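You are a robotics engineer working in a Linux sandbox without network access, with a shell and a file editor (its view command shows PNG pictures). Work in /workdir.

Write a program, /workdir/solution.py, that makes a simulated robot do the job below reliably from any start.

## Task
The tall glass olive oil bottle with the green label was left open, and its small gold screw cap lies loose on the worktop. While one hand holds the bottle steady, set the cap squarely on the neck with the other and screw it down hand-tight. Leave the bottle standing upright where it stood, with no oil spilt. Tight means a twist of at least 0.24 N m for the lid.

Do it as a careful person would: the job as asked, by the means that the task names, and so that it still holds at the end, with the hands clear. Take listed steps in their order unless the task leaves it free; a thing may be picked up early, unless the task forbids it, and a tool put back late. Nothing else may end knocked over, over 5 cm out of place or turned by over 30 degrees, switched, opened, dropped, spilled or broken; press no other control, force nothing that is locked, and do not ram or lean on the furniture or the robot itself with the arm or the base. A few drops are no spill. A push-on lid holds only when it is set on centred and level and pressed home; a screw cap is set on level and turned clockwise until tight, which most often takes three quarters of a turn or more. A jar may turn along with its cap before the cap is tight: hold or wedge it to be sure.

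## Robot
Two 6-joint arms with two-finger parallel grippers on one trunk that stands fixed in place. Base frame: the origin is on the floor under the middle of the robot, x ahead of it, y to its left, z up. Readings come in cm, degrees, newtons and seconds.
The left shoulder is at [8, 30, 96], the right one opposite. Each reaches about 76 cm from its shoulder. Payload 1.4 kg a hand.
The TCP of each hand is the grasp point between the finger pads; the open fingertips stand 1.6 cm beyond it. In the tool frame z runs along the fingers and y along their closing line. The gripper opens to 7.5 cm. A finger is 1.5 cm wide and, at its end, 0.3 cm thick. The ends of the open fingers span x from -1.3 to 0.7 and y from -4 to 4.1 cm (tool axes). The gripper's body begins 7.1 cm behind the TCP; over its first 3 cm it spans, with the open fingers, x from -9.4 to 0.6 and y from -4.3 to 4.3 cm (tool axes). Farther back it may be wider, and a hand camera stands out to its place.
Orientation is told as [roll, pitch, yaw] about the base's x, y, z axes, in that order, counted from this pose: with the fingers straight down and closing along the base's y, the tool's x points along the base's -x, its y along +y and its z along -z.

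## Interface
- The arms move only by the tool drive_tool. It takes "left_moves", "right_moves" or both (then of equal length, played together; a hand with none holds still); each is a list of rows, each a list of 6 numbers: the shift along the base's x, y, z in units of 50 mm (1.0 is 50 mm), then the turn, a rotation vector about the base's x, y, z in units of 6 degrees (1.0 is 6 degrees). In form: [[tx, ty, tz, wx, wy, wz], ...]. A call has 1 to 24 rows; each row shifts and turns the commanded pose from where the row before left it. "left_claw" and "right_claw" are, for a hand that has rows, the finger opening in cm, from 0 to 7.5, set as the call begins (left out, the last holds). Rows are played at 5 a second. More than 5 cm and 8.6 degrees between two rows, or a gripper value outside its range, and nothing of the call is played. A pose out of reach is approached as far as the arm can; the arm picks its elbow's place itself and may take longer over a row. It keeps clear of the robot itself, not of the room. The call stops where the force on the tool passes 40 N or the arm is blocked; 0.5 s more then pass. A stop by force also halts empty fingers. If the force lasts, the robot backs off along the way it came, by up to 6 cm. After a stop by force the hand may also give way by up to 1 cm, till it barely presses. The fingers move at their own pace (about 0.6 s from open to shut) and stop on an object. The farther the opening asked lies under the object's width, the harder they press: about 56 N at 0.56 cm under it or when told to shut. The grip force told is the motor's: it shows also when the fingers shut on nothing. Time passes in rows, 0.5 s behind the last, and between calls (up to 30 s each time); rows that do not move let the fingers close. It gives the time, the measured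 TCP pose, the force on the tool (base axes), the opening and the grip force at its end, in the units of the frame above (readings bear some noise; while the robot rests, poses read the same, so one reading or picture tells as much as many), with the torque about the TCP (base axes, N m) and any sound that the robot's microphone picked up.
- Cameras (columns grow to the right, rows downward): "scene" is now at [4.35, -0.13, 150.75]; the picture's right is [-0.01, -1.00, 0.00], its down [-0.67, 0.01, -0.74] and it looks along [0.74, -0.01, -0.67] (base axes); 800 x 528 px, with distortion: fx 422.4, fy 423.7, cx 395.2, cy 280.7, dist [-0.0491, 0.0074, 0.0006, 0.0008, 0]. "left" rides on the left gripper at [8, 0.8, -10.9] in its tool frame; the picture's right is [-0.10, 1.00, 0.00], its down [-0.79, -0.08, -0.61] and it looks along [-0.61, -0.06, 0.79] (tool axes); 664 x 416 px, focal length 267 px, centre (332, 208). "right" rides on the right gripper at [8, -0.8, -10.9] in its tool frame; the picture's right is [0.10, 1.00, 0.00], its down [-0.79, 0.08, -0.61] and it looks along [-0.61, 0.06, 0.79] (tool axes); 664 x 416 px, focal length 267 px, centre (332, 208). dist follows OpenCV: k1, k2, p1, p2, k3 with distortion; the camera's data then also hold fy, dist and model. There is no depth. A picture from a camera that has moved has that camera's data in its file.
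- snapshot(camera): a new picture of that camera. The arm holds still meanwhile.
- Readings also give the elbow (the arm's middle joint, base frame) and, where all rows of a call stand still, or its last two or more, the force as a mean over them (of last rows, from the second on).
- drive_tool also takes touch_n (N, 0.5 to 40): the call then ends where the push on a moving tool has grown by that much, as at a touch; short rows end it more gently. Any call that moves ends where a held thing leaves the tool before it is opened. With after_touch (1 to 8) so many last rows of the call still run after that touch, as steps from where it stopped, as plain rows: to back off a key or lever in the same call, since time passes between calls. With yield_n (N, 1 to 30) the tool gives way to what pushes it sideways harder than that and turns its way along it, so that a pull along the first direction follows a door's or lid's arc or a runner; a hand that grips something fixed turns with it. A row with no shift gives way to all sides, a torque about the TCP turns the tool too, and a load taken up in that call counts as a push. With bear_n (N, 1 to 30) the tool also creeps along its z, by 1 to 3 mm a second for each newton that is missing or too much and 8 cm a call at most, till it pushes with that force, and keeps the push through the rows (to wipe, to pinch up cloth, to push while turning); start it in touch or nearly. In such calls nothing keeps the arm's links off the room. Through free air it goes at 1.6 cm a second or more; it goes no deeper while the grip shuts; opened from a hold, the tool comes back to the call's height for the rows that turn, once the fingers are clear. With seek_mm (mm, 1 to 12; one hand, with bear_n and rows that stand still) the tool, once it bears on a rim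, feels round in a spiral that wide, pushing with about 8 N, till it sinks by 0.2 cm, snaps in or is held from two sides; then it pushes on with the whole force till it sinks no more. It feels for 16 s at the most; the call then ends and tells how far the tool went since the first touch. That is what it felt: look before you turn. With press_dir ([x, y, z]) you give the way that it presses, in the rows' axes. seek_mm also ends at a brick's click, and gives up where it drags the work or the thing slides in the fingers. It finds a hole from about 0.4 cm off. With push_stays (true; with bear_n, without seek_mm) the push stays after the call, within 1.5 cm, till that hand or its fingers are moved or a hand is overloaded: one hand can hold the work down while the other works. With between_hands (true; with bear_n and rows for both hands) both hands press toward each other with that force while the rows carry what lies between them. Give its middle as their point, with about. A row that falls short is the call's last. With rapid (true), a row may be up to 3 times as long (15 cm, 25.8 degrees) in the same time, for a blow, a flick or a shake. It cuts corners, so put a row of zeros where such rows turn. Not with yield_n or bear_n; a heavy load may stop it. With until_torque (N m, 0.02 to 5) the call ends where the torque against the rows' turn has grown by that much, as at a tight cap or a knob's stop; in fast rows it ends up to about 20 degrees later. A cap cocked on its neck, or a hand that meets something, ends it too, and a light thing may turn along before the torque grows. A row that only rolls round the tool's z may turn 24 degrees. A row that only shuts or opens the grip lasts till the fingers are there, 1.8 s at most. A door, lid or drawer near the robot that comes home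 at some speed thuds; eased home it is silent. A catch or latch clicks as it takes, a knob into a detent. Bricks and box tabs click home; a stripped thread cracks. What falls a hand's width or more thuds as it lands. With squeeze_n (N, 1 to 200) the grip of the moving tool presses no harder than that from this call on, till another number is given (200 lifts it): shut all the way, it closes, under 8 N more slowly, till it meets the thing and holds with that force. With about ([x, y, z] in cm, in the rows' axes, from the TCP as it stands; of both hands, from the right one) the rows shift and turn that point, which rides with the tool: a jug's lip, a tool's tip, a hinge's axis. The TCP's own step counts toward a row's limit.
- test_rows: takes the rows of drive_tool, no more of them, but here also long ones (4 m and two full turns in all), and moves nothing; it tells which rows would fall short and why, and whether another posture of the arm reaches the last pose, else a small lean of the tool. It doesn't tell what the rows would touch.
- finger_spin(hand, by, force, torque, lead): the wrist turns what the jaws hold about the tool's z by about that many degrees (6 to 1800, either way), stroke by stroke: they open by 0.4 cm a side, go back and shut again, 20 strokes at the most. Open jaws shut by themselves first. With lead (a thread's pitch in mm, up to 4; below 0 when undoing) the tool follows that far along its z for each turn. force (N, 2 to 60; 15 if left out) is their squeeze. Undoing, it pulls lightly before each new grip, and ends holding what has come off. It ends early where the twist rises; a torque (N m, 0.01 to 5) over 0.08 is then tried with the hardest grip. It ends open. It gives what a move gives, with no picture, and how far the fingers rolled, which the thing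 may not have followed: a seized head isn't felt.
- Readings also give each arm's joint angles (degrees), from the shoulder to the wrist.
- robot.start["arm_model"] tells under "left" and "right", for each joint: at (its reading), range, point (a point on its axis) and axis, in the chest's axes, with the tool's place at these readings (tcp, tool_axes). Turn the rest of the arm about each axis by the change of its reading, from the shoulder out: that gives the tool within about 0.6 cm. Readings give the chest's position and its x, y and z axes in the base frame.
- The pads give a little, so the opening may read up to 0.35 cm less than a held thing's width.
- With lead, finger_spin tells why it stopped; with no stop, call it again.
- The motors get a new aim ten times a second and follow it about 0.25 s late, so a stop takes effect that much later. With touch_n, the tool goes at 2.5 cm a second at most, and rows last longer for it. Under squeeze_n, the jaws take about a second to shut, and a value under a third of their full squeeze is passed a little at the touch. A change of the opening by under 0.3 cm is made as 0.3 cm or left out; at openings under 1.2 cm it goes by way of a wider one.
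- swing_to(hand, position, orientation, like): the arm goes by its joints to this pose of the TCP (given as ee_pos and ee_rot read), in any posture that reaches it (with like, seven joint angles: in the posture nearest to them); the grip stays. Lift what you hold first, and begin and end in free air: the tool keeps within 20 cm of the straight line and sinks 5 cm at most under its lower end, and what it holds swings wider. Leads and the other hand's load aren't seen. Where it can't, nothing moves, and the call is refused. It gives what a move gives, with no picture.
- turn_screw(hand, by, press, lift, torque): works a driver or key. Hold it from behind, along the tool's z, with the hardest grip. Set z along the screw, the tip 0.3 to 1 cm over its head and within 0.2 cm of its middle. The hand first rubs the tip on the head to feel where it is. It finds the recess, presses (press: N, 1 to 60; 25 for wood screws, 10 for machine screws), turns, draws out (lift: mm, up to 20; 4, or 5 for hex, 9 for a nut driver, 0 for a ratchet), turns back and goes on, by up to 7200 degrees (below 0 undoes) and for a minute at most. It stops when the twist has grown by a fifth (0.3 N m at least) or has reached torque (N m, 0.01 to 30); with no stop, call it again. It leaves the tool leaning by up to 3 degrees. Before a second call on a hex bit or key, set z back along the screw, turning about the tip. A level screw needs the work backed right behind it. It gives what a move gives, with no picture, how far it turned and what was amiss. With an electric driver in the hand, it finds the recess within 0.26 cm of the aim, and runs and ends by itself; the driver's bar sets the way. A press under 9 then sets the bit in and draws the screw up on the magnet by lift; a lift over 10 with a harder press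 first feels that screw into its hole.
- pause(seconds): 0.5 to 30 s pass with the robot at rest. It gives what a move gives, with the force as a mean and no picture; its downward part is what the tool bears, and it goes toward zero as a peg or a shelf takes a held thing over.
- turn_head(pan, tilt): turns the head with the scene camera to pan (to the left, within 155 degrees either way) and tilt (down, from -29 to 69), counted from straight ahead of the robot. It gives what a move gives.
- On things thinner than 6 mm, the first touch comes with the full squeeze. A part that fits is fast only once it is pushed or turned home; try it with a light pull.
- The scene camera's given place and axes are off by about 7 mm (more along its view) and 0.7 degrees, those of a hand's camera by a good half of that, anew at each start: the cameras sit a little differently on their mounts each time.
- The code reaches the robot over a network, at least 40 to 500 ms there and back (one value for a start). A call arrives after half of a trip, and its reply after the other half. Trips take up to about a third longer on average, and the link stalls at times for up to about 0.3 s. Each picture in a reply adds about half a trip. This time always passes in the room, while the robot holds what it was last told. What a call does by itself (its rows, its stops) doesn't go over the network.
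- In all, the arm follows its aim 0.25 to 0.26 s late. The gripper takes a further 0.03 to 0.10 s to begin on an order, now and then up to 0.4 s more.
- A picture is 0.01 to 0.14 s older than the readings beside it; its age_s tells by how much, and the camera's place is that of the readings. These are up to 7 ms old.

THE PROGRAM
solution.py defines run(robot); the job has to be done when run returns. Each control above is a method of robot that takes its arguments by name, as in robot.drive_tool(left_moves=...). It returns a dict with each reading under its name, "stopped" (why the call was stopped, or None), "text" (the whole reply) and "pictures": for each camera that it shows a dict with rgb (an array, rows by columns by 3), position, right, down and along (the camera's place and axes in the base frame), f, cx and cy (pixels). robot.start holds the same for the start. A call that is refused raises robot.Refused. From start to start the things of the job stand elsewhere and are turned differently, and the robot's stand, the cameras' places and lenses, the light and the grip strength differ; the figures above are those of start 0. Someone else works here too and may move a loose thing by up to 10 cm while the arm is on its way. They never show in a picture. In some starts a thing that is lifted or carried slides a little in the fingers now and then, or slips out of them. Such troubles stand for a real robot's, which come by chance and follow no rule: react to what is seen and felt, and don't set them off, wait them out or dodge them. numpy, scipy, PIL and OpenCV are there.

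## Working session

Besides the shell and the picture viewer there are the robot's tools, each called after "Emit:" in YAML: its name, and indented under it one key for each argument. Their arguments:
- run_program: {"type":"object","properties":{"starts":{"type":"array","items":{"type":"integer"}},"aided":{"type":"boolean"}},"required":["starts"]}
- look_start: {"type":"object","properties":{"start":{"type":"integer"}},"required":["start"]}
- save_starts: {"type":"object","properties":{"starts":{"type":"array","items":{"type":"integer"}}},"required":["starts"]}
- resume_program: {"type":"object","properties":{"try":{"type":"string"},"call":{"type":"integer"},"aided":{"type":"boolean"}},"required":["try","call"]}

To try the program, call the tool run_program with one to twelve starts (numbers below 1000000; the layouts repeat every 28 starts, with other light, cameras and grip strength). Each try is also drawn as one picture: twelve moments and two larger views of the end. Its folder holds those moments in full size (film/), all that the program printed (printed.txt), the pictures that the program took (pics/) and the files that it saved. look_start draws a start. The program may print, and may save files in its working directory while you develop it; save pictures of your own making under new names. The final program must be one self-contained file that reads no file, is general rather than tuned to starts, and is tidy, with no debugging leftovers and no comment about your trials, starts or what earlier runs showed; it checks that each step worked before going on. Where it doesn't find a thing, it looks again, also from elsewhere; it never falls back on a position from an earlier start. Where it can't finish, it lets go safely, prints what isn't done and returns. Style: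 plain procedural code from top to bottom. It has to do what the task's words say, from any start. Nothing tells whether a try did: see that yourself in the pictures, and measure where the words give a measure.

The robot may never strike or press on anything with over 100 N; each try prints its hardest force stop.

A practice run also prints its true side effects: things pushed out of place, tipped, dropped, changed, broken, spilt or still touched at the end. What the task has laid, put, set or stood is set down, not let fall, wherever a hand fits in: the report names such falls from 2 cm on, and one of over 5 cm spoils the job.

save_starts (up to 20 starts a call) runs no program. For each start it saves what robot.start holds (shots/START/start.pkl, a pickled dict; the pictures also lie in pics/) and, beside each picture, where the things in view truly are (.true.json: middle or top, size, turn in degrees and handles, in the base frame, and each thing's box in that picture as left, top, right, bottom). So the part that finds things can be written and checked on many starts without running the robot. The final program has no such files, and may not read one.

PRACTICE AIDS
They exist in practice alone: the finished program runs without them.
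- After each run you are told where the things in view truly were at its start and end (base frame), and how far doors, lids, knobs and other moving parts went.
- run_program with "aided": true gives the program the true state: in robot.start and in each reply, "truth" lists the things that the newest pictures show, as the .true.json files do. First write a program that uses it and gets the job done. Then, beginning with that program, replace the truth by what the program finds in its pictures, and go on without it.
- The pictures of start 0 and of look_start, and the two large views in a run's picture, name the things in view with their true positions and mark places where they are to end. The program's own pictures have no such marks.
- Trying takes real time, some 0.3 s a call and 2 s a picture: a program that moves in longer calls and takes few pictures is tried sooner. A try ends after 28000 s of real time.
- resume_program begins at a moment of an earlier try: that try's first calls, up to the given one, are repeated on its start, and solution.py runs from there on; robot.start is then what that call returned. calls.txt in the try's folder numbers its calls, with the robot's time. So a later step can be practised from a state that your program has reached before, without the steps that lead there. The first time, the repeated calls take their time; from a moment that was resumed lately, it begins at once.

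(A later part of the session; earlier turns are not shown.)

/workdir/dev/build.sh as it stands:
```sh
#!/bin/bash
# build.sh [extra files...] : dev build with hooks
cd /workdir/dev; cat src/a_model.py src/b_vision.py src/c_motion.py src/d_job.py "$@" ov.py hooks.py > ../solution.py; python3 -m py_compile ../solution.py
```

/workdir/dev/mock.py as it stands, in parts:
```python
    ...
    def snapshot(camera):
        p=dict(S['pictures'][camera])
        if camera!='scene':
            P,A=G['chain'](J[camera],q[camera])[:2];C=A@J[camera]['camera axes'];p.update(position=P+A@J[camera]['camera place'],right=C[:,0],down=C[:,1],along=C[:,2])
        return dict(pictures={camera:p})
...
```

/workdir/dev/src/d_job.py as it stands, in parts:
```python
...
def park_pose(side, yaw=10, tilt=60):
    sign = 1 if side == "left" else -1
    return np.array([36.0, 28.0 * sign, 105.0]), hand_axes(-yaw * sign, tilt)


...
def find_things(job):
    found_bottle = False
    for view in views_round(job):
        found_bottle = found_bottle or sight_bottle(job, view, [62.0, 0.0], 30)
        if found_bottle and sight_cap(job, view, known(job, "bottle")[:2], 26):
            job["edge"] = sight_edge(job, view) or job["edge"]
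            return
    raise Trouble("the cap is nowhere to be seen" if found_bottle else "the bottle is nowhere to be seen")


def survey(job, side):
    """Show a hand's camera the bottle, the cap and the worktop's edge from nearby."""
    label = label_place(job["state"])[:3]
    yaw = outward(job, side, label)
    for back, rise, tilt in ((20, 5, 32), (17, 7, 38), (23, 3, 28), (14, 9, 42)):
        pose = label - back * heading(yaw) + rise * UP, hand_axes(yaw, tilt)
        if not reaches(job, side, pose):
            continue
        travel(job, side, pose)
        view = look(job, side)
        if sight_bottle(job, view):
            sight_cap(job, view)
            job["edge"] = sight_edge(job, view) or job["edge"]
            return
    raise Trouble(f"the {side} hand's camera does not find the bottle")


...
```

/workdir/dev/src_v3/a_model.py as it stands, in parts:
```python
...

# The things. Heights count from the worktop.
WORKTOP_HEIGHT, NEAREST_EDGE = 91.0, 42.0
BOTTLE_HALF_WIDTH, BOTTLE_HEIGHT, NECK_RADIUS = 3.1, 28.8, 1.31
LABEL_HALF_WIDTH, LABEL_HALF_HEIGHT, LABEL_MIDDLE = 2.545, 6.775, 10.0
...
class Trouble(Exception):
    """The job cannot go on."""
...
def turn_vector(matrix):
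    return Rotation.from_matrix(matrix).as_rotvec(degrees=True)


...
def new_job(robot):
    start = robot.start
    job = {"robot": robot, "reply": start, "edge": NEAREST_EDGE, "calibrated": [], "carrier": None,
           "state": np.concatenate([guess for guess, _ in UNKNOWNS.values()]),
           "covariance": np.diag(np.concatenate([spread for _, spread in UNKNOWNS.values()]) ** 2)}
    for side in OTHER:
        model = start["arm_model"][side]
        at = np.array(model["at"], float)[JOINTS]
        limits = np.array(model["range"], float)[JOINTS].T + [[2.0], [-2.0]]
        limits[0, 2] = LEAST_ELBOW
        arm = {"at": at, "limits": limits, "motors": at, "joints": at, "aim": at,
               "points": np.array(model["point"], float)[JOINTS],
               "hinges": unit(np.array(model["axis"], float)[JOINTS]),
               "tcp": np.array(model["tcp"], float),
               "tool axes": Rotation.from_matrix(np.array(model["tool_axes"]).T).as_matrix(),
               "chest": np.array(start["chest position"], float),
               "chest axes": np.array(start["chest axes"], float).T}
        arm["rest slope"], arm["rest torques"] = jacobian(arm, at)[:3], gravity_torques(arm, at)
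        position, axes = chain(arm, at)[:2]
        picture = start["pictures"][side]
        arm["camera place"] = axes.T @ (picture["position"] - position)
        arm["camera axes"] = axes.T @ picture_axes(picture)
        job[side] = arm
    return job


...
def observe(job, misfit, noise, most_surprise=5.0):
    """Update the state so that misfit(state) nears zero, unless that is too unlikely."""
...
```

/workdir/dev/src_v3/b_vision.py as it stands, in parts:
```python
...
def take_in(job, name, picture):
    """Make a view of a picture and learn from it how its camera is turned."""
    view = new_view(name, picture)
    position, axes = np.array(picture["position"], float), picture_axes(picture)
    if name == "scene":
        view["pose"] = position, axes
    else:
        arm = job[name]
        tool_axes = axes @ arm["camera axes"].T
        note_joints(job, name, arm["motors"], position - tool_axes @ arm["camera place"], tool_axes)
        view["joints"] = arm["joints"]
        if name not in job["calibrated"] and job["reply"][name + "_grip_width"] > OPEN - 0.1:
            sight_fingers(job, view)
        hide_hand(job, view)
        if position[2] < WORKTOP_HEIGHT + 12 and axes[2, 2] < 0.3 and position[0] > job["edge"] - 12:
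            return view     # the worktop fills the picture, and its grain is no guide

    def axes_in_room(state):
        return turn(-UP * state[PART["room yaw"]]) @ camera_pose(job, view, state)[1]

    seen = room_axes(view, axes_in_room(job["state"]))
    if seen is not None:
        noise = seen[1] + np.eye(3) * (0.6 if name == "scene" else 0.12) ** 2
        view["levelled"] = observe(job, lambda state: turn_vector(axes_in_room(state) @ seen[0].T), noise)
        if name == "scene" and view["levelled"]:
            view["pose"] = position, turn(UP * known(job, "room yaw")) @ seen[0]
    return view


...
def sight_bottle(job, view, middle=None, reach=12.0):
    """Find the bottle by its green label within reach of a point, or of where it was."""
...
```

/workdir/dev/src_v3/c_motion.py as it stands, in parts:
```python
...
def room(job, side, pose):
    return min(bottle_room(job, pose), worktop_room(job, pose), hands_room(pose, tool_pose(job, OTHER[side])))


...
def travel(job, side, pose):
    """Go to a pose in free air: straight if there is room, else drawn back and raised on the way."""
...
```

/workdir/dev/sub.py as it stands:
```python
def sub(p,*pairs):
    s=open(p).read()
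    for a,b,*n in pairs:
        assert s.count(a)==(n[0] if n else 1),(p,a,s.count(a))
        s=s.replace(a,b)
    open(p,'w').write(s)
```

```bash
cd /workdir/dev; python3 - <<'E'
from sub import sub
sub('src/a_model.py',
('''# The things. Heights count from the worktop.
WORKTOP_HEIGHT, NEAREST_EDGE = 91.0, 42.0
''','''# The room. Till its edge is seen, the worktop is taken to come right up to the resting hands.
WORKTOP_HEIGHT, UNSEEN_EDGE = 91.0, 42.0
WORK_MIDDLE, WORK_REACH = (62.0, 0.0), 30.0

# The things. Heights count from the worktop.
'''),
('"edge": NEAREST_EDGE','"edge": UNSEEN_EDGE'))
sub('src/d_job.py',
('sight_bottle(job, view, [62.0, 0.0], 30)','sight_bottle(job, view, WORK_MIDDLE, WORK_REACH)'),
('''        survey(job, side)
        travel(job, side, park_pose(side))


# ---------------------------------------------------------------- planning''','''        survey(job, side)
        travel(job, side, park_pose(side))
    if job["edge"] == UNSEEN_EDGE:
        raise Trouble("the worktop's edge is not seen")


# ---------------------------------------------------------------- planning'''))
sub('src/b_vision.py',
('''        view["levelled"] = observe(job, lambda state: turn_vector(axes_in_room(state) @ seen[0].T), noise)
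        if name == "scene" and view["levelled"]:
''','''        levelled = observe(job, lambda state: turn_vector(axes_in_room(state) @ seen[0].T), noise)
        if name == "scene" and levelled:
'''))
E
cat > final.sh <<'E'
#!/bin/bash
cd /workdir/dev; cat src/a_model.py src/b_vision.py src/c_motion.py src/d_job.py > ../solution.py; python3 -m py_compile ../solution.py
python3 - <<'P'
import re,ast
s=open('/workdir/solution.py').read();t=ast.parse(s)
names=[n.name for n in t.body if isinstance(n,(ast.FunctionDef,ast.ClassDef))]+[x.id for n in t.body if isinstance(n,ast.Assign) for g in n.targets for x in ast.walk(g) if isinstance(x,ast.Name)]+['itertools','cv2','Rotation']
print('unused',[n for n in names if len(re.findall(r'\b'+n+r'\b',s))<2],'long',[i+1 for i,l in enumerate(s.split('\n')) if len(l)>120],len(s.split('\n')))
for f in ast.walk(t):
    if isinstance(f,ast.FunctionDef):
        st={x.id for x in ast.walk(f) if isinstance(x,ast.Name) and isinstance(x.ctx,ast.Store)}|{a.arg for a in f.args.args};ld={x.id for x in ast.walk(f) if isinstance(x,ast.Name) and isinstance(x.ctx,ast.Load)}
        if st-ld-{'_'}: print(f.name,st-ld-{'_'})
P
md5sum ../solution.py
E
chmod +x final.sh; ./build.sh; python3 mock.py 0 14 | cut -c1-150; ./final.sh; head -12 ../solution.py; grep -n -B3 -A1 "^# ----" ../solution.py | grep -c .
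```

```text
The cap was turned by 229 degrees, up to a twist of 0.50 N m.
0 220 plan_fetch ('left',) ('right', ((2.101763662970974), 30, 0.3)) ["plan_hold ('right',) (array([66.5, 10. , 94. ]), array([0., 0., 0.]))"]
The cap was turned by 269 degrees, up to a twist of 0.50 N m.
14 222 plan_fetch ('left',) ('right', ((27.93700457486459), 45, 0.3)) ["plan_hold ('right',) (array([51.5, 10. , 94. ]), array([0., 0., 0.]))"]
unused ['run'] long [] 1346
label_outline {'eye'}
fingers_outline {'eye'}
f61ec3e524b56b32b2e25022ead0fb54  ../solution.py
"""Set the loose screw cap on the olive oil bottle and screw it hand-tight.

The neck is too high for a hand from above, so the cap is taken from the side
with a level hand and turned in strokes about its own axis while the other hand
holds the bottle. The arms' readings are a few degrees off, so a Kalman filter
learns the arms' errors and the places of the things from every picture.

Lengths are in cm, angles in degrees, forces in N and torques in N m.
"""
import itertools

import cv2
89
```

Emit:
run_program:
  starts: [200,201,202,203,204,205,206,207,208,209,210,211]

```text
start 200: the program ran to its end; ended at 260 s after 100 calls; force stops 0; side effects: none; picture: runs/020_start200/film.png
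truly, at the start (base frame, cm): olive oil bottle middle [62.0, 5.0, 105.4], turned -90.0 degrees; oven temperature dial middle [55.2, 58.0, 81.8], turned to 0.0 degrees (shut 0.0, open 260.0); lid middle [65.0, -9.0, 92.0], turned -90.0 degrees; crockery cupboard door middle [59.4, -32.2, 51.4], turned to 0.0 degrees (shut 0.0, open 108.0); top tool unit drawer middle [79.2, 19.9, 78.6], slid to 0.0 (shut 0.0, open 47.5)
truly, at the end (base frame, cm): olive oil bottle middle [62.0, 5.1, 105.4], turned -90.0 degrees; lid middle [62.0, 5.1, 119.2], turned 15.0 degrees
truly, parts that move: oven temperature dial turns from 0 (shut) to 260 (open) degrees: 0 at the start, 0 to 0 on the way, 0 at the end; crockery cupboard door turns from 0 (shut) to 108 (open) degrees: 0 at the start, 0 to 0 on the way, 0 at the end; top tool unit drawer slides from 0 (shut) to 475 (open) mm: 0 at the start, 0 to 0 on the way, 0 at the end; second tool unit drawer slides from 0 (shut) to 475 (open) mm: 0 at the start, 0 to 0 on the way, 0 at the end; spray button slides from 0 (shut) to 3 (open) mm: -0 at the start, -0 to -0 on the way, -0 at the end
The cap was turned by 269 degrees, up to a twist of 0.44 N m.

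start 201: the program ran to its end; ended at 270 s after 107 calls; force stops 0; side effects: none; picture: runs/020_start201/film.png
truly, at the start (base frame, cm): olive oil bottle middle [67.0, 5.0, 105.4], turned -90.0 degrees; oven temperature dial middle [60.2, 58.0, 81.8], turned to 0.0 degrees (shut 0.0, open 260.0); lid middle [70.0, -9.0, 92.0], turned -90.0 degrees; crockery cupboard door middle [64.4, -32.2, 51.4], turned to 0.0 degrees (shut 0.0, open 108.0)
truly, at the end (base frame, cm): olive oil bottle middle [67.0, 5.1, 105.4], turned -90.0 degrees; lid middle [67.0, 5.1, 119.1], turned 9.0 degrees; oven temperature dial middle [60.2, 58.0, 81.8], turned to 0.0 degrees (shut 0.0, open 260.0)
truly, parts that move: oven temperature dial turns from 0 (shut) to 260 (open) degrees: 0 at the start, 0 to 0 on the way, 0 at the end; crockery cupboard door turns from 0 (shut) to 108 (open) degrees: 0 at the start, 0 to 0 on the way, 0 at the end; top tool unit drawer slides from 0 (shut) to 475 (open) mm: 0 at the start, 0 to 0 on the way, 0 at the end; second tool unit drawer slides from 0 (shut) to 475 (open) mm: 0 at the start, 0 to 0 on the way, 0 at the end; spray button slides from 0 (shut) to 3 (open) mm: -0 at the start, -0 to -0 on the way, -0 at the end
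The cap was turned by 268 degrees, up to a twist of 0.46 N m.

start 202: the program ran to its end; ended at 264 s after 105 calls; force stops 0; side effects: none; picture: runs/020_start202/film.png
truly, at the start (base frame, cm): olive oil bottle middle [62.0, 0.0, 105.4], turned -90.0 degrees; oven temperature dial middle [55.2, 53.0, 81.8], turned to 0.0 degrees (shut 0.0, open 260.0); lid middle [65.0, -14.0, 92.0], turned -90.0 degrees; crockery cupboard door middle [59.4, -37.2, 51.4], turned to 0.0 degrees (shut 0.0, open 108.0); top tool unit drawer middle [79.2, 14.9, 78.6], slid to 0.0 (shut 0.0, open 47.5)
truly, at the end (base frame, cm): olive oil bottle middle [62.2, 0.0, 105.4], turned -90.0 degrees; oven temperature dial middle [55.2, 53.0, 81.8], turned to 0.0 degrees (shut 0.0, open 260.0); lid middle [62.2, 0.0, 119.1], turned 21.0 degrees
truly, parts that move: oven temperature dial turns from 0 (shut) to 260 (open) degrees: 0 at the start, 0 to 0 on the way, 0 at the end; crockery cupboard door turns from 0 (shut) to 108 (open) degrees: 0 at the start, 0 to 0 on the way, 0 at the end; top tool unit drawer slides from 0 (shut) to 475 (open) mm: 0 at the start, 0 to 0 on the way, 0 at the end; kitchen scale tare button slides from 0 (shut) to 2 (open) mm: -0 at the start, -0 to -0 on the way, -0 at the end; second tool unit drawer slides from 0 (shut) to 475 (open) mm: 0 at the start, 0 to 0 on the way, 0 at the end; spray button slides from 0 (shut) to 3 (open) mm: -0 at the start, -0 to -0 on the way, -0 at the end
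The cap was turned by 279 degrees, up to a twist of 0.51 N m.

start 203: the program ran to its end; ended at 265 s after 106 calls; force stops 0; side effects: none; picture: runs/020_start203/film.png
truly, at the start (base frame, cm): olive oil bottle middle [62.0, 0.0, 105.4], turned -90.0 degrees; oven temperature dial middle [55.2, 53.0, 81.8], turned to 0.0 degrees (shut 0.0, open 260.0); lid middle [65.0, -14.0, 92.0], turned -90.0 degrees; crockery cupboard door middle [59.4, -37.2, 51.4], turned to 0.0 degrees (shut 0.0, open 108.0); top tool unit drawer middle [79.2, 14.9, 78.6], slid to 0.0 (shut 0.0, open 47.5)
truly, at the end (base frame, cm): olive oil bottle middle [62.2, -0.1, 105.4], turned -90.0 degrees; lid middle [62.2, -0.1, 119.1], turned 23.0 degrees
truly, parts that move: oven temperature dial turns from 0 (shut) to 260 (open) degrees: 0 at the start, 0 to 0 on the way, 0 at the end; crockery cupboard door turns from 0 (shut) to 108 (open) degrees: 0 at the start, 0 to 0 on the way, 0 at the end; top tool unit drawer slides from 0 (shut) to 475 (open) mm: 0 at the start, 0 to 0 on the way, 0 at the end; kitchen scale tare button slides from 0 (shut) to 2 (open) mm: -0 at the start, -0 to -0 on the way, -0 at the end; second tool unit drawer slides from 0 (shut) to 475 (open) mm: 0 at the start, 0 to 0 on the way, 0 at the end; spray button slides from 0 (shut) to 3 (open) mm: -0 at the start, -0 to -0 on the way, -0 at the end
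The cap was turned by 270 degrees, up to a twist of 0.47 N m.

start 204: the program ran to its end; ended at 258 s after 98 calls; force stops 0; side effects: none; picture: runs/020_start204/film.png
truly, at the start (base frame, cm): olive oil bottle middle [62.0, 10.0, 105.4], turned -90.0 degrees; lid middle [65.0, -4.0, 92.0], turned -90.0 degrees; oven temperature dial middle [55.2, 63.0, 81.8], turned to 0.0 degrees (shut 0.0, open 260.0); top tool unit drawer middle [79.2, 24.9, 78.6], slid to 0.0 (shut 0.0, open 47.5); crockery cupboard door middle [59.4, -27.2, 51.4], turned to 0.0 degrees (shut 0.0, open 108.0)
truly, at the end (base frame, cm): olive oil bottle middle [62.1, 10.0, 105.4], turned -90.0 degrees; lid middle [62.1, 10.0, 119.1], turned 21.0 degrees
truly, parts that move: oven temperature dial turns from 0 (shut) to 260 (open) degrees: 0 at the start, 0 to 0 on the way, 0 at the end; top tool unit drawer slides from 0 (shut) to 475 (open) mm: 0 at the start, 0 to 0 on the way, 0 at the end; crockery cupboard door turns from 0 (shut) to 108 (open) degrees: 0 at the start, 0 to 0 on the way, 0 at the end; kitchen scale tare button slides from 0 (shut) to 2 (open) mm: -0 at the start, -0 to -0 on the way, -0 at the end; second tool unit drawer slides from 0 (shut) to 475 (open) mm: 0 at the start, 0 to 0 on the way, 0 at the end; spray button slides from 0 (shut) to 3 (open) mm: -0 at the start, -0 to -0 on the way, -0 at the end
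The cap was turned by 269 degrees, up to a twist of 0.42 N m.

start 205: the program ran to its end; ended at 246 s after 93 calls; force stops 0; side effects: none; picture: runs/020_start205/film.png
truly, at the start (base frame, cm): olive oil bottle middle [57.0, 0.0, 105.4], turned -90.0 degrees; oven temperature dial middle [50.2, 53.0, 81.8], turned to 0.0 degrees (shut 0.0, open 260.0); lid middle [60.0, -14.0, 92.0], turned -90.0 degrees; top tool unit drawer middle [74.2, 14.9, 78.6], slid to 0.0 (shut 0.0, open 47.5); crockery cupboard door middle [54.4, -37.2, 51.4], turned to 0.0 degrees (shut 0.0, open 108.0)
truly, at the end (base frame, cm): olive oil bottle middle [57.2, -0.1, 105.4], turned -90.0 degrees; oven temperature dial middle [50.2, 53.0, 81.8], turned to 0.0 degrees (shut 0.0, open 260.0); lid middle [57.2, -0.1, 119.2], turned 15.0 degrees
truly, parts that move: oven temperature dial turns from 0 (shut) to 260 (open) degrees: 0 at the start, 0 to 0 on the way, 0 at the end; top tool unit drawer slides from 0 (shut) to 475 (open) mm: 0 at the start, 0 to 0 on the way, 0 at the end; crockery cupboard door turns from 0 (shut) to 108 (open) degrees: 0 at the start, 0 to 0 on the way, 0 at the end; second tool unit drawer slides from 0 (shut) to 475 (open) mm: 0 at the start, 0 to 0 on the way, 0 at the end; spray button slides from 0 (shut) to 3 (open) mm: -0 at the start, -0 to -0 on the way, -0 at the end
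The cap was turned by 269 degrees, up to a twist of 0.39 N m.

start 206: the program ran to its end; ended at 300 s after 119 calls; force stops 0; side effects: none; picture: runs/020_start206/film.png
truly, at the start (base frame, cm): olive oil bottle middle [67.0, -5.0, 105.4], turned -90.0 degrees; oven temperature dial middle [60.2, 48.0, 81.8], turned to 0.0 degrees (shut 0.0, open 260.0); lid middle [70.0, -19.0, 92.0], turned -90.0 degrees
truly, at the end (base frame, cm): olive oil bottle middle [67.3, -5.0, 105.4], turned -90.0 degrees; oven temperature dial middle [60.2, 48.0, 81.8], turned to 0.0 degrees (shut 0.0, open 260.0); lid middle [67.3, -5.0, 119.1], turned 17.0 degrees
truly, parts that move: oven temperature dial turns from 0 (shut) to 260 (open) degrees: 0 at the start, 0 to 0 on the way, 0 at the end; top tool unit drawer slides from 0 (shut) to 475 (open) mm: 0 at the start, 0 to 0 on the way, 0 at the end; kitchen scale tare button slides from 0 (shut) to 2 (open) mm: -0 at the start, -0 to -0 on the way, -0 at the end; second tool unit drawer slides from 0 (shut) to 475 (open) mm: 0 at the start, 0 to 0 on the way, 0 at the end; spray button slides from 0 (shut) to 3 (open) mm: -0 at the start, -0 to -0 on the way, -0 at the end
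The cap was turned by 278 degrees, up to a twist of 0.63 N m.

start 207: the program ran to its end; ended at 245 s after 93 calls; force stops 0; side effects: none; picture: runs/020_start207/film.png
truly, at the start (base frame, cm): olive oil bottle middle [62.0, 5.0, 105.4], turned -90.0 degrees; oven temperature dial middle [55.2, 58.0, 81.8], turned to 0.0 degrees (shut 0.0, open 260.0); lid middle [65.0, -9.0, 92.0], turned -90.0 degrees; crockery cupboard door middle [59.4, -32.2, 51.4], turned to 0.0 degrees (shut 0.0, open 108.0); top tool unit drawer middle [79.2, 19.9, 78.6], slid to 0.0 (shut 0.0, open 47.5)
truly, at the end (base frame, cm): olive oil bottle middle [62.2, 5.1, 105.4], turned -90.0 degrees; lid middle [62.2, 5.1, 119.1], turned 13.0 degrees; oven temperature dial middle [55.2, 58.0, 81.8], turned to 0.0 degrees (shut 0.0, open 260.0)
truly, parts that move: oven temperature dial turns from 0 (shut) to 260 (open) degrees: 0 at the start, 0 to 0 on the way, 0 at the end; crockery cupboard door turns from 0 (shut) to 108 (open) degrees: 0 at the start, 0 to 0 on the way, 0 at the end; top tool unit drawer slides from 0 (shut) to 475 (open) mm: 0 at the start, 0 to 0 on the way, 0 at the end; second tool unit drawer slides from 0 (shut) to 475 (open) mm: 0 at the start, 0 to 0 on the way, 0 at the end; spray button slides from 0 (shut) to 3 (open) mm: -0 at the start, -0 to -0 on the way, -0 at the end
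The cap was turned by 278 degrees, up to a twist of 0.43 N m.

start 208: the program ran to its end; ended at 275 s after 104 calls; force stops 0; side effects: none; picture: runs/020_start208/film.png
truly, at the start (base frame, cm): olive oil bottle middle [62.0, 10.0, 105.4], turned -90.0 degrees; lid middle [65.0, -4.0, 92.0], turned -90.0 degrees; oven temperature dial middle [55.2, 63.0, 81.8], turned to 0.0 degrees (shut 0.0, open 260.0); top tool unit drawer middle [79.2, 24.9, 78.6], slid to 0.0 (shut 0.0, open 47.5); crockery cupboard door middle [59.4, -27.2, 51.4], turned to 0.0 degrees (shut 0.0, open 108.0)
truly, at the end (base frame, cm): olive oil bottle middle [61.9, 10.0, 105.4], turned -91.0 degrees; lid middle [61.9, 10.0, 119.1], turned 5.0 degrees
truly, parts that move: oven temperature dial turns from 0 (shut) to 260 (open) degrees: 0 at the start, 0 to 0 on the way, 0 at the end; top tool unit drawer slides from 0 (shut) to 475 (open) mm: 0 at the start, 0 to 0 on the way, 0 at the end; crockery cupboard door turns from 0 (shut) to 108 (open) degrees: 0 at the start, 0 to 0 on the way, 0 at the end; kitchen scale tare button slides from 0 (shut) to 2 (open) mm: -0 at the start, -0 to -0 on the way, -0 at the end; second tool unit drawer slides from 0 (shut) to 475 (open) mm: 0 at the start, 0 to 0 on the way, 0 at the end; spray button slides from 0 (shut) to 3 (open) mm: -0 at the start, -0 to -0 on the way, -0 at the end
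The cap was turned by 289 degrees, up to a twist of 0.69 N m.

start 209: the program ran to its end; ended at 294 s after 115 calls; force stops 1, the hardest at 40 N; side effects: none; picture: runs/020_start209/film.png
truly, at the start (base frame, cm): olive oil bottle middle [62.0, 10.0, 105.4], turned -90.0 degrees; lid middle [65.0, -4.0, 92.0], turned -90.0 degrees; oven temperature dial middle [55.2, 63.0, 81.8], turned to 0.0 degrees (shut 0.0, open 260.0); top tool unit drawer middle [79.2, 24.9, 78.6], slid to 0.0 (shut 0.0, open 47.5); crockery cupboard door middle [59.4, -27.2, 51.4], turned to 0.0 degrees (shut 0.0, open 108.0)
truly, at the end (base frame, cm): olive oil bottle middle [62.1, 10.0, 105.4], turned -90.0 degrees; lid middle [62.1, 10.0, 119.1], turned -16.0 degrees
truly, parts that move: oven temperature dial turns from 0 (shut) to 260 (open) degrees: 0 at the start, 0 to 0 on the way, 0 at the end; top tool unit drawer slides from 0 (shut) to 475 (open) mm: 0 at the start, 0 to 0 on the way, 0 at the end; crockery cupboard door turns from 0 (shut) to 108 (open) degrees: 0 at the start, 0 to 0 on the way, 0 at the end; second tool unit drawer slides from 0 (shut) to 475 (open) mm: 0 at the start, 0 to 0 on the way, 0 at the end; spray button slides from 0 (shut) to 3 (open) mm: -0 at the start, -0 to -0 on the way, -0 at the end
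Starting afresh: the right arm was stopped on its way: stopped in row 2 (right hand): the force on the tool passed its limit at 40 N (the readings are from after the stop); the commanded pose is now the measured one
The cap was turned by 278 degrees, up to a twist of 0.45 N m.

start 210: the program ran to its end; ended at 263 s after 98 calls; force stops 0; side effects: none; picture: runs/020_start210/film.png
truly, at the start (base frame, cm): olive oil bottle middle [52.0, 10.0, 105.4], turned -90.0 degrees; lid middle [55.0, -4.0, 92.0], turned -90.0 degrees; top tool unit drawer middle [69.2, 24.9, 78.6], slid to 0.0 (shut 0.0, open 47.5); crockery cupboard door middle [49.4, -27.2, 51.4], turned to 0.0 degrees (shut 0.0, open 108.0); second tool unit drawer middle [69.2, 24.9, 64.1], slid to 0.0 (shut 0.0, open 47.5); kitchen scale tare button middle [79.4, -38.5, 92.9], slid to -0.0 (shut 0.0, open 0.2); cooking spray can middle [81.5, 32.5, 100.1], turned -90.0 degrees
truly, at the end (base frame, cm): olive oil bottle middle [52.1, 10.1, 105.4], turned -90.0 degrees; lid middle [52.1, 10.1, 119.1], turned 13.0 degrees; top tool unit drawer middle [69.2, 24.9, 78.6], slid to 0.0 (shut 0.0, open 47.5); oven temperature dial middle [45.2, 63.0, 81.8], turned to 0.0 degrees (shut 0.0, open 260.0)
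truly, parts that move: top tool unit drawer slides from 0 (shut) to 475 (open) mm: 0 at the start, 0 to 0 on the way, 0 at the end; crockery cupboard door turns from 0 (shut) to 108 (open) degrees: 0 at the start, 0 to 0 on the way, 0 at the end; second tool unit drawer slides from 0 (shut) to 475 (open) mm: 0 at the start, 0 to 0 on the way, 0 at the end; kitchen scale tare button slides from 0 (shut) to 2 (open) mm: -0 at the start, -0 to -0 on the way, -0 at the end; oven temperature dial turns from 0 (shut) to 260 (open) degrees: 0 at the start, 0 to 0 on the way, 0 at the end; spray button slides from 0 (shut) to 3 (open) mm: -0 at the start, -0 to -0 on the way, -0 at the end
The cap was turned by 289 degrees, up to a twist of 0.38 N m.

start 211: the program ran to its end; ended at 256 s after 94 calls; force stops 0; side effects: none; picture: runs/020_start211/film.png
truly, at the start (base frame, cm): olive oil bottle middle [62.0, 10.0, 105.4], turned -90.0 degrees; lid middle [65.0, -4.0, 92.0], turned -90.0 degrees; oven temperature dial middle [55.2, 63.0, 81.8], turned to 0.0 degrees (shut 0.0, open 260.0); top tool unit drawer middle [79.2, 24.9, 78.6], slid to 0.0 (shut 0.0, open 47.5); crockery cupboard door middle [59.4, -27.2, 51.4], turned to 0.0 degrees (shut 0.0, open 108.0)
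truly, at the end (base frame, cm): olive oil bottle middle [62.0, 9.9, 105.4], turned -90.0 degrees; lid middle [62.0, 9.9, 119.1], turned 3.0 degrees
truly, parts that move: oven temperature dial turns from 0 (shut) to 260 (open) degrees: 0 at the start, 0 to 0 on the way, 0 at the end; top tool unit drawer slides from 0 (shut) to 475 (open) mm: 0 at the start, 0 to 0 on the way, 0 at the end; crockery cupboard door turns from 0 (shut) to 108 (open) degrees: 0 at the start, 0 to 0 on the way, 0 at the end; kitchen scale tare button slides from 0 (shut) to 2 (open) mm: -0 at the start, -0 to -0 on the way, -0 at the end; second tool unit drawer slides from 0 (shut) to 475 (open) mm: 0 at the start, 0 to 0 on the way, 0 at the end; spray button slides from 0 (shut) to 3 (open) mm: -0 at the start, -0 to -0 on the way, -0 at the end
The cap was turned by 278 degrees, up to a twist of 0.43 N m.
```

```bash
cd /workdir; cp solution.py dev/final_v1.py; ls runs/020_start209 runs/020_start209/film | tr '\n' ' '; sed -n 1,45p runs/020_start209/calls.txt | cut -c1-170
```

```text
runs/020_start209: calls.txt film film.png pics printed.txt solution.py  runs/020_start209/film: 00_0s.png 01_14s.png 02_37s.png 03_59s.png 04_80s.png 05_96s.png 06_123s.png 07_148s.png 08_178s.png 09_215s.png 10_254s.png 11_294s.png 1 0.2 s snapshot
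2 4.3 s drive_tool
3 7.4 s drive_tool
4 10.4 s drive_tool
5 10.5 s snapshot
6 14.1 s drive_tool
7 18.2 s drive_tool
8 18.3 s snapshot
9 22.9 s drive_tool
10 27.2 s drive_tool
11 27.4 s snapshot
12 30.1 s drive_tool
13 30.2 s snapshot
14 32.4 s drive_tool
15 35.0 s drive_tool
16 37.5 s drive_tool
17 39.9 s drive_tool
18 42.4 s drive_tool
19 46.4 s drive_tool
20 48.5 s drive_tool
21 51.5 s drive_tool
22 53.7 s drive_tool
23 56.2 s drive_tool
24 58.6 s drive_tool
25 61.1 s drive_tool
26 63.5 s drive_tool
27 66.0 s drive_tool
28 68.4 s drive_tool
29 70.0 s drive_tool
30 71.0 s drive_tool
31 72.8 s drive_tool
32 75.9 s drive_tool
33 80.0 s drive_tool
34 80.1 s snapshot
35 83.0 s drive_tool
36 84.8 s drive_tool
37 87.9 s drive_tool
38 88.0 s snapshot
39 91.7 s drive_tool
40 95.9 s drive_tool
41 96.0 s snapshot
42 100.9 s drive_tool
43 105.6 s drive_tool
44 105.7 s snapshot
45 108.4 s drive_tool
```

View /workdir/runs/020_start209/film.png

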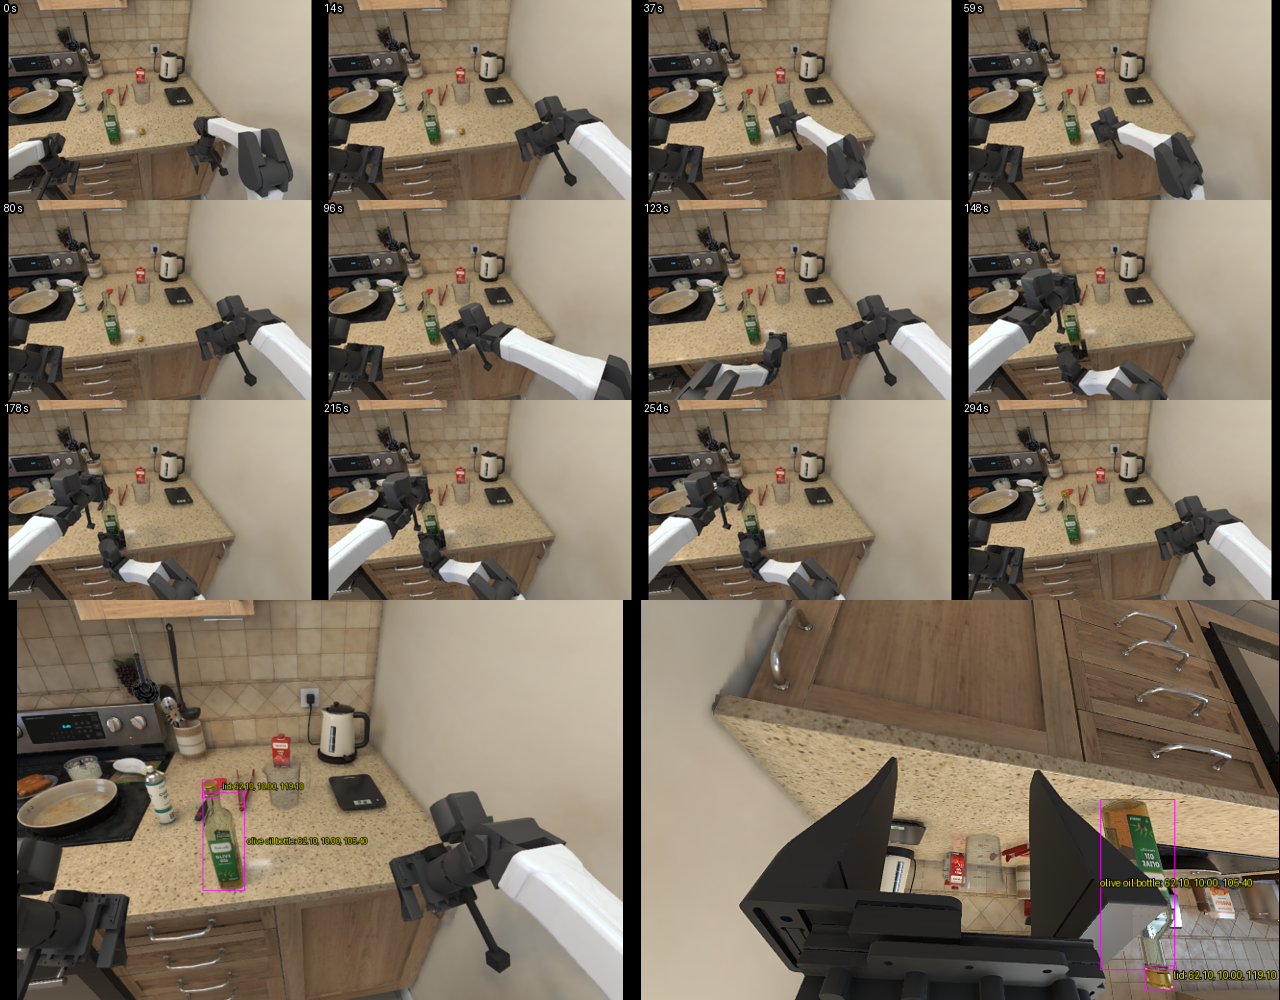

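```bash
cd /workdir/dev; ./build.sh
```

```text
(no output)
```

Emit:
run_program:
  starts: [209]
  aided: true

```text
start 209: the program ran to its end; ended at 260 s after 101 calls; force stops 0; side effects: none; picture: runs/021_start209/film.png
truly, at the start (base frame, cm): olive oil bottle middle [62.0, 10.0, 105.4], turned -90.0 degrees; lid middle [65.0, -4.0, 92.0], turned -90.0 degrees; oven temperature dial middle [55.2, 63.0, 81.8], turned to 0.0 degrees (shut 0.0, open 260.0); top tool unit drawer middle [79.2, 24.9, 78.6], slid to 0.0 (shut 0.0, open 47.5); crockery cupboard door middle [59.4, -27.2, 51.4], turned to 0.0 degrees (shut 0.0, open 108.0)
truly, at the end (base frame, cm): olive oil bottle middle [61.9, 10.0, 105.4], turned -91.0 degrees; lid middle [61.9, 10.0, 119.1], turned 8.0 degrees
truly, parts that move: oven temperature dial turns from 0 (shut) to 260 (open) degrees: 0 at the start, 0 to 0 on the way, 0 at the end; top tool unit drawer slides from 0 (shut) to 475 (open) mm: 0 at the start, 0 to 0 on the way, 0 at the end; crockery cupboard door turns from 0 (shut) to 108 (open) degrees: 0 at the start, 0 to 0 on the way, 0 at the end; second tool unit drawer slides from 0 (shut) to 475 (open) mm: 0 at the start, 0 to 0 on the way, 0 at the end; spray button slides from 0 (shut) to 3 (open) mm: -0 at the start, -0 to -0 on the way, -0 at the end
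The cap was turned by 278 degrees, up to a twist of 0.58 N m.
```

```bash
cd /workdir; cp dev/final_v1.py solution.py; grep -E "^#(1[3-9]|2[0-9]|3[0-2]) |settled" runs/021_start209/log.txt | sed -E "s/(left|right) joints allow a turn about the tool's z of: \[[^]]*\]//; s/ +/ /g; s/\[ /[/g; s/oli\[[^]]*\] y[-0-9]+ t[0-9]+//" | cut -c1-230 | head -24
```

```text
#13 look right None  lid[65.0, -4.0, 92.0] y-90 t0
#14 t32.3 r n6 p [63.63 -4.57 95.09] a [23.7 40. -0.1] lag [-0.23 0.81 -0.58 0.4 -0.12 0.3 ] F [-8. -3. -3.] T [0.03 -0.08 0. ] w 7.51 
#15 t35.0 r n10 p [65.2 -3.88 92.97] a [23.9 39.4 0.3] lag [-0.18 0.81 -0.56 -0.06 -0.21 0.03] F [-7. -3. -0.] T [-0.01 0. -0.03] w 7.51 
#16 t37.4 r n9 p [65.11 -3.94 92.9 ] a [23.7 39.9 0. ] lag [0.15 0.66 -0.14 0.37 0.27 -0.25] F [-2. -1. 0.] T [0.03 -0.03 0.01] w 7.51 
#17 t39.9 r n9 p [65.02 -3.92 92.57] a [23.9 40.1 0. ] lag [0.12 0.64 0.25 -0.21 -0.15 -0.21] F [-2. -0. 1.] T [0.02 0.02 -0.04] w 7.51 
 settled 0.14 [-0.04 0.05 -0.13] [-0.01 0.09 0.11]
#18 t43.9 r n6 p [65.05 -3.9 92.47] a [23.9 40. -0.1] lag [0.11 0.61 0.03 0.12 -0.23 -0.03] F [1. -0. 2.] T [-0.04 0.13 0.01] w 3.19 {'right_claw': 0.0, 'squeeze_n': 25} 
#19 t46.0 r n7 p [65. -3.93 93.46] a [23.9 40.3 -0.2] lag [0.13 0.27 -0.57 0.32 -0.22 -0.02] F [-9. -4. -3.] T [0.01 -0.08 -0.03] w 3.19  lid[64.9, -4.0, 93.0] y-90 t0
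#20 t49.0 r n12 p [59.64 -3.11 93.24] a [26.4 40.7 -0.1] lag [0.22 -1.32 1.1 -1.08 0.14 0.25] F [7. 3. 0.] T [-0.04 0.01 0.04] w 3.17  lid[59.5, -3.2, 92.7] y-84 t5
#21 t51.5 r n9 p [59.59 -2.93 92.7 ] a [27. 40.2 0.2] lag [0.15 -0.72 1.27 -1.3 -0.1 0.2 ] F [5. 3. 1.] T [-0.04 0.01 -0.03] w 3.17  lid[59.5, -3.0, 92.2] y-83 t6
#22 t54.0 r n9 p [59.68 -2.96 92.68] a [26.8 39.3 0.1] lag [-0.15 -0.34 0.68 -0.35 0.32 -0.2 ] F [1. 2. 1.] T [0.05 0.02 0.02] w 3.17  lid[59.6, -3.0, 92.2] y-83 t7
#23 t56.4 r n9 p [59.7 -3. 92.67] a [26.8 39.3 0.1] lag [-0.1 -0.34 1.05 -0.62 0.44 -0.18] F [4. 3. 2.] T [-0.03 0.12 0.02] w 3.17 
#24 t58.9 r n9 p [59.72 -3.01 92.68] a [26.8 38.9 0. ] lag [-0.09 -0.11 0.81 -0.05 0.53 -0.17] F [4. 4. 2.] T [-0.02 0.13 0.01] w 3.17 
#25 t61.3 r n9 p [59.72 -2.98 92.69] a [26.7 38.7 0. ] lag [0.15 0. 0.52 1.29 0.58 0.16] F [6. 3. 2.] T [-0.03 0.13 0.08] w 3.17 
#26 t63.7 r n9 p [59.75 -2.98 92.68] a [26.7 38.4 -0.1] lag [0.2 0.13 0.44 0.11 0.59 -0.14] F [3. 2. 2.] T [-0.02 0.17 0.02] w 3.17  lid[59.6, -3.0, 92.2] y-84 t8
#27 t66.2 r n9 p [59.75 -2.99 92.67] a [26.4 38.4 -0. ] lag [0.1 0.13 0.41 1.02 0.36 0.03] F [2. 1. 1.] T [0.01 0.03 0.07] w 3.17 
 settled 0.24 [0.12 0.04 0.2 ] [0.7 -1.47 -0.28]
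#28 t67.6 r n3 p [59.65 -3.05 92.48] a [26.4 38.6 -0.1] lag [0.12 0.15 0.08 1.08 0.46 0.1 ] F [2. 0. 2.] T [-0.01 0.05 0.05] w 7.51 {'right_claw': 7.5}  lid[59.6, -3.0, 92.0] y-80 t0
#29 t70.0 r n9 p [56.69 -4.53 96.58] a [26.5 39.5 -0.1] lag [0.27 -0.97 0.67 -0.18 0.51 0.3 ] F [3. -0. -0.] T [0.08 -0.07 0. ] w 7.51 
#30 t74.3 r n18 p [35.92 -28. 105.07] a [10.1 59.8 -0.1] lag [-0.19 -0.41 -0.72 0.53 -0.21 -0.03] F [-1. 2. -2.] T [-0.01 -0.06 -0.03] w 7.51 
#31 t78.8 l n19 p [53.53 -0.32 98.84] a [-21.3 30.1 -0. ] lag [0.22 0.53 -0.47 -0.62 0.3 -0.32] F [-4. 3. -1.] T [0.01 0.05 -0.03] w 7.51 
#32 look left None  lid[59.6, -3.0, 92.0] y-80 t0
 settled 0.13 [-0.04 0.01 -0.12] [-0.38 -0.31 0.09]
 settled 0.11 [0.02 0.09 -0.07] [0.03 0.38 -0.04]
```

```bash
cd /workdir; cat > solution.py <<'E'
def run(robot):
    s=robot.start
    print({k:s[k] for k in s if k.startswith('right') or k in('time','stopped')})
    print([ (t['name'],t['centre'],t.get('tilt')) for t in (s['truth'].get('things') if isinstance(s['truth'],dict) else s['truth']) if t['name']=='lid'] if 'truth' in s else None)
    r=robot.pause(seconds=0.5);print(r['right_ft_force'],r['right_ee_pos'],r['right_joint angles'])
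    robot.snapshot(camera='right');robot.snapshot(camera='scene')
E
```

```text
(no output)
```

Emit:
resume_program:
  try: "020_start209"
  call: 28
  aided: true

```text
start 209: the program ran to its end; ended at 70 s after 3 calls; force stops 0; side effects: oil/cap is still touched; picture: runs/022_start209/film.png
truly, at the start (base frame, cm): olive oil bottle middle [62.0, 10.0, 105.4], turned -90.0 degrees; lid middle [65.0, -4.0, 92.0], turned -90.0 degrees; oven temperature dial middle [55.2, 63.0, 81.8], turned to 0.0 degrees (shut 0.0, open 260.0); top tool unit drawer middle [79.2, 24.9, 78.6], slid to 0.0 (shut 0.0, open 47.5); crockery cupboard door middle [59.4, -27.2, 51.4], turned to 0.0 degrees (shut 0.0, open 108.0)
truly, at the end (base frame, cm): olive oil bottle middle [62.0, 10.0, 105.4], turned -90.0 degrees; lid middle [60.1, -2.8, 92.0], turned -89.0 degrees; top tool unit drawer middle [79.2, 24.9, 78.6], slid to 0.0 (shut 0.0, open 47.5); measuring jug middle [97.0, -8.0, 98.2], turned -70.0 degrees; second tool unit drawer middle [79.2, 24.9, 64.1], slid to 0.0 (shut 0.0, open 47.5)
truly, parts that move: oven temperature dial turns from 0 (shut) to 260 (open) degrees: 0 at the start, 0 to 0 on the way, 0 at the end; top tool unit drawer slides from 0 (shut) to 475 (open) mm: 0 at the start, 0 to 0 on the way, 0 at the end; crockery cupboard door turns from 0 (shut) to 108 (open) degrees: 0 at the start, 0 to 0 on the way, 0 at the end; second tool unit drawer slides from 0 (shut) to 475 (open) mm: 0 at the start, 0 to 0 on the way, 0 at the end
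{'stopped': None, 'time': 68.4, 'right_ee_pos': [59.8, -2.52, 93.85], 'right_ee_rot': [1.7, -53.8, 25.1], 'right_ft_force': [4.3, 1.9, 3.8], 'right_wrist_torque': [-0.09, 0.14, -0.02], 'right_grip_width': 3.19, 'right_finger_force': 21.4, 'right_joint angles': [26.9, 39.6, 0.0, 75.0, 11.6, 89.8, 1.1], 'right_elbow': [22.78, -21.5, 116.29], "right joints allow a turn about the tool's z of": [120.0, -120.0]}
[('lid', [60.1, -2.8, 92.0], 1)]
[3.8, 1.9, 4.5] [59.8, -2.49, 93.84] [26.9, 39.6, 0.0, 75.2, 11.4, 89.8, 1.1]
```

Emit:
resume_program:
  try: "020_start209"
  call: 29
  aided: true

```text
start 209: the program ran to its end; ended at 72 s after 3 calls; force stops 0; side effects: none; picture: runs/023_start209/film.png
truly, at the start (base frame, cm): olive oil bottle middle [62.0, 10.0, 105.4], turned -90.0 degrees; lid middle [65.0, -4.0, 92.0], turned -90.0 degrees; oven temperature dial middle [55.2, 63.0, 81.8], turned to 0.0 degrees (shut 0.0, open 260.0); top tool unit drawer middle [79.2, 24.9, 78.6], slid to 0.0 (shut 0.0, open 47.5); crockery cupboard door middle [59.4, -27.2, 51.4], turned to 0.0 degrees (shut 0.0, open 108.0)
truly, at the end (base frame, cm): olive oil bottle middle [62.0, 10.0, 105.4], turned -90.0 degrees; lid middle [60.2, -2.8, 92.0], turned -89.0 degrees; top tool unit drawer middle [79.2, 24.9, 78.6], slid to 0.0 (shut 0.0, open 47.5); measuring jug middle [97.0, -8.0, 98.2], turned -70.0 degrees; second tool unit drawer middle [79.2, 24.9, 64.1], slid to 0.0 (shut 0.0, open 47.5)
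truly, parts that move: oven temperature dial turns from 0 (shut) to 260 (open) degrees: 0 at the start, 0 to 0 on the way, 0 at the end; top tool unit drawer slides from 0 (shut) to 475 (open) mm: 0 at the start, 0 to 0 on the way, 0 at the end; crockery cupboard door turns from 0 (shut) to 108 (open) degrees: 0 at the start, 0 to 0 on the way, 0 at the end; second tool unit drawer slides from 0 (shut) to 475 (open) mm: 0 at the start, 0 to 0 on the way, 0 at the end
{'stopped': None, 'time': 70.0, 'right_ee_pos': [59.7, -2.54, 93.88], 'right_ee_rot': [1.7, -53.6, 25.2], 'right_ft_force': [-1.6, -1.6, 0.0], 'right_mean force': [-1.43, -0.8, -0.39], 'right_wrist_torque': [-0.01, -0.02, -0.04], 'right_grip_width': 7.51, 'right_finger_force': 0.0, 'right_joint angles': [26.9, 39.5, 0.0, 74.9, 11.9, 89.8, 1.0], 'right_elbow': [22.79, -21.48, 116.4], 'right hand out of reach, approached as far as the arm can': "row 1 (row 1: the arm can't take that pose from this posture; short by 0.0 cm and 3.0 degrees)", "right joints allow a turn about the tool's z of": [120.0, -120.0]}
[('lid', [60.2, -2.8, 92.0], 0)]
[-2.3, -0.5, -0.8] [59.7, -2.54, 93.88] [26.9, 39.5, 0.0, 74.9, 12.0, 89.8, 1.0]
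```

Emit:
resume_program:
  try: "020_start209"
  call: 30
  aided: true

```text
start 209: the program ran to its end; ended at 73 s after 3 calls; force stops 1, the hardest at 40 N; side effects: none; picture: runs/024_start209/film.png
truly, at the start (base frame, cm): olive oil bottle middle [62.0, 10.0, 105.4], turned -90.0 degrees; lid middle [65.0, -4.0, 92.0], turned -90.0 degrees; oven temperature dial middle [55.2, 63.0, 81.8], turned to 0.0 degrees (shut 0.0, open 260.0); top tool unit drawer middle [79.2, 24.9, 78.6], slid to 0.0 (shut 0.0, open 47.5); crockery cupboard door middle [59.4, -27.2, 51.4], turned to 0.0 degrees (shut 0.0, open 108.0)
truly, at the end (base frame, cm): olive oil bottle middle [62.0, 10.0, 105.4], turned -90.0 degrees; lid middle [60.2, -2.8, 92.0], turned -89.0 degrees; top tool unit drawer middle [79.2, 24.9, 78.6], slid to 0.0 (shut 0.0, open 47.5); measuring jug middle [97.0, -8.0, 98.2], turned -70.0 degrees; second tool unit drawer middle [79.2, 24.9, 64.1], slid to 0.0 (shut 0.0, open 47.5)
truly, parts that move: oven temperature dial turns from 0 (shut) to 260 (open) degrees: 0 at the start, 0 to 0 on the way, 0 at the end; top tool unit drawer slides from 0 (shut) to 475 (open) mm: 0 at the start, 0 to 0 on the way, 0 at the end; crockery cupboard door turns from 0 (shut) to 108 (open) degrees: 0 at the start, 0 to 0 on the way, 0 at the end; second tool unit drawer slides from 0 (shut) to 475 (open) mm: 0 at the start, 0 to 0 on the way, 0 at the end
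{'stopped': 'stopped in row 2 (right hand): the force on the tool passed its limit at 40 N (the readings are from after the stop); the commanded pose is now the measured one', 'time': 71.0, 'right_ee_pos': [59.66, -2.54, 93.36], 'right_ee_rot': [1.7, -54.1, 25.2], 'right_ft_force': [0.0, -0.5, -0.7], 'right_wrist_torque': [0.02, -0.07, -0.01], 'right_grip_width': 7.51, 'right_finger_force': 0.1, 'right_joint angles': [27.0, 39.3, 0.0, 76.8, 9.7, 89.8, 1.1], 'right_elbow': [22.68, -21.5, 116.39], "right joints allow a turn about the tool's z of": [120.0, -120.0]}
[('lid', [60.2, -2.8, 92.0], 0)]
[1.0, -0.7, -0.8] [59.66, -2.54, 93.37] [27.0, 39.3, 0.0, 76.8, 9.7, 89.8, 1.1]
```

```bash
cd /workdir; cp dev/final_v1.py solution.py; ls -d runs/02*| tail -4
```

```text
runs/021_start209
runs/022_start209
runs/023_start209
runs/024_start209
```

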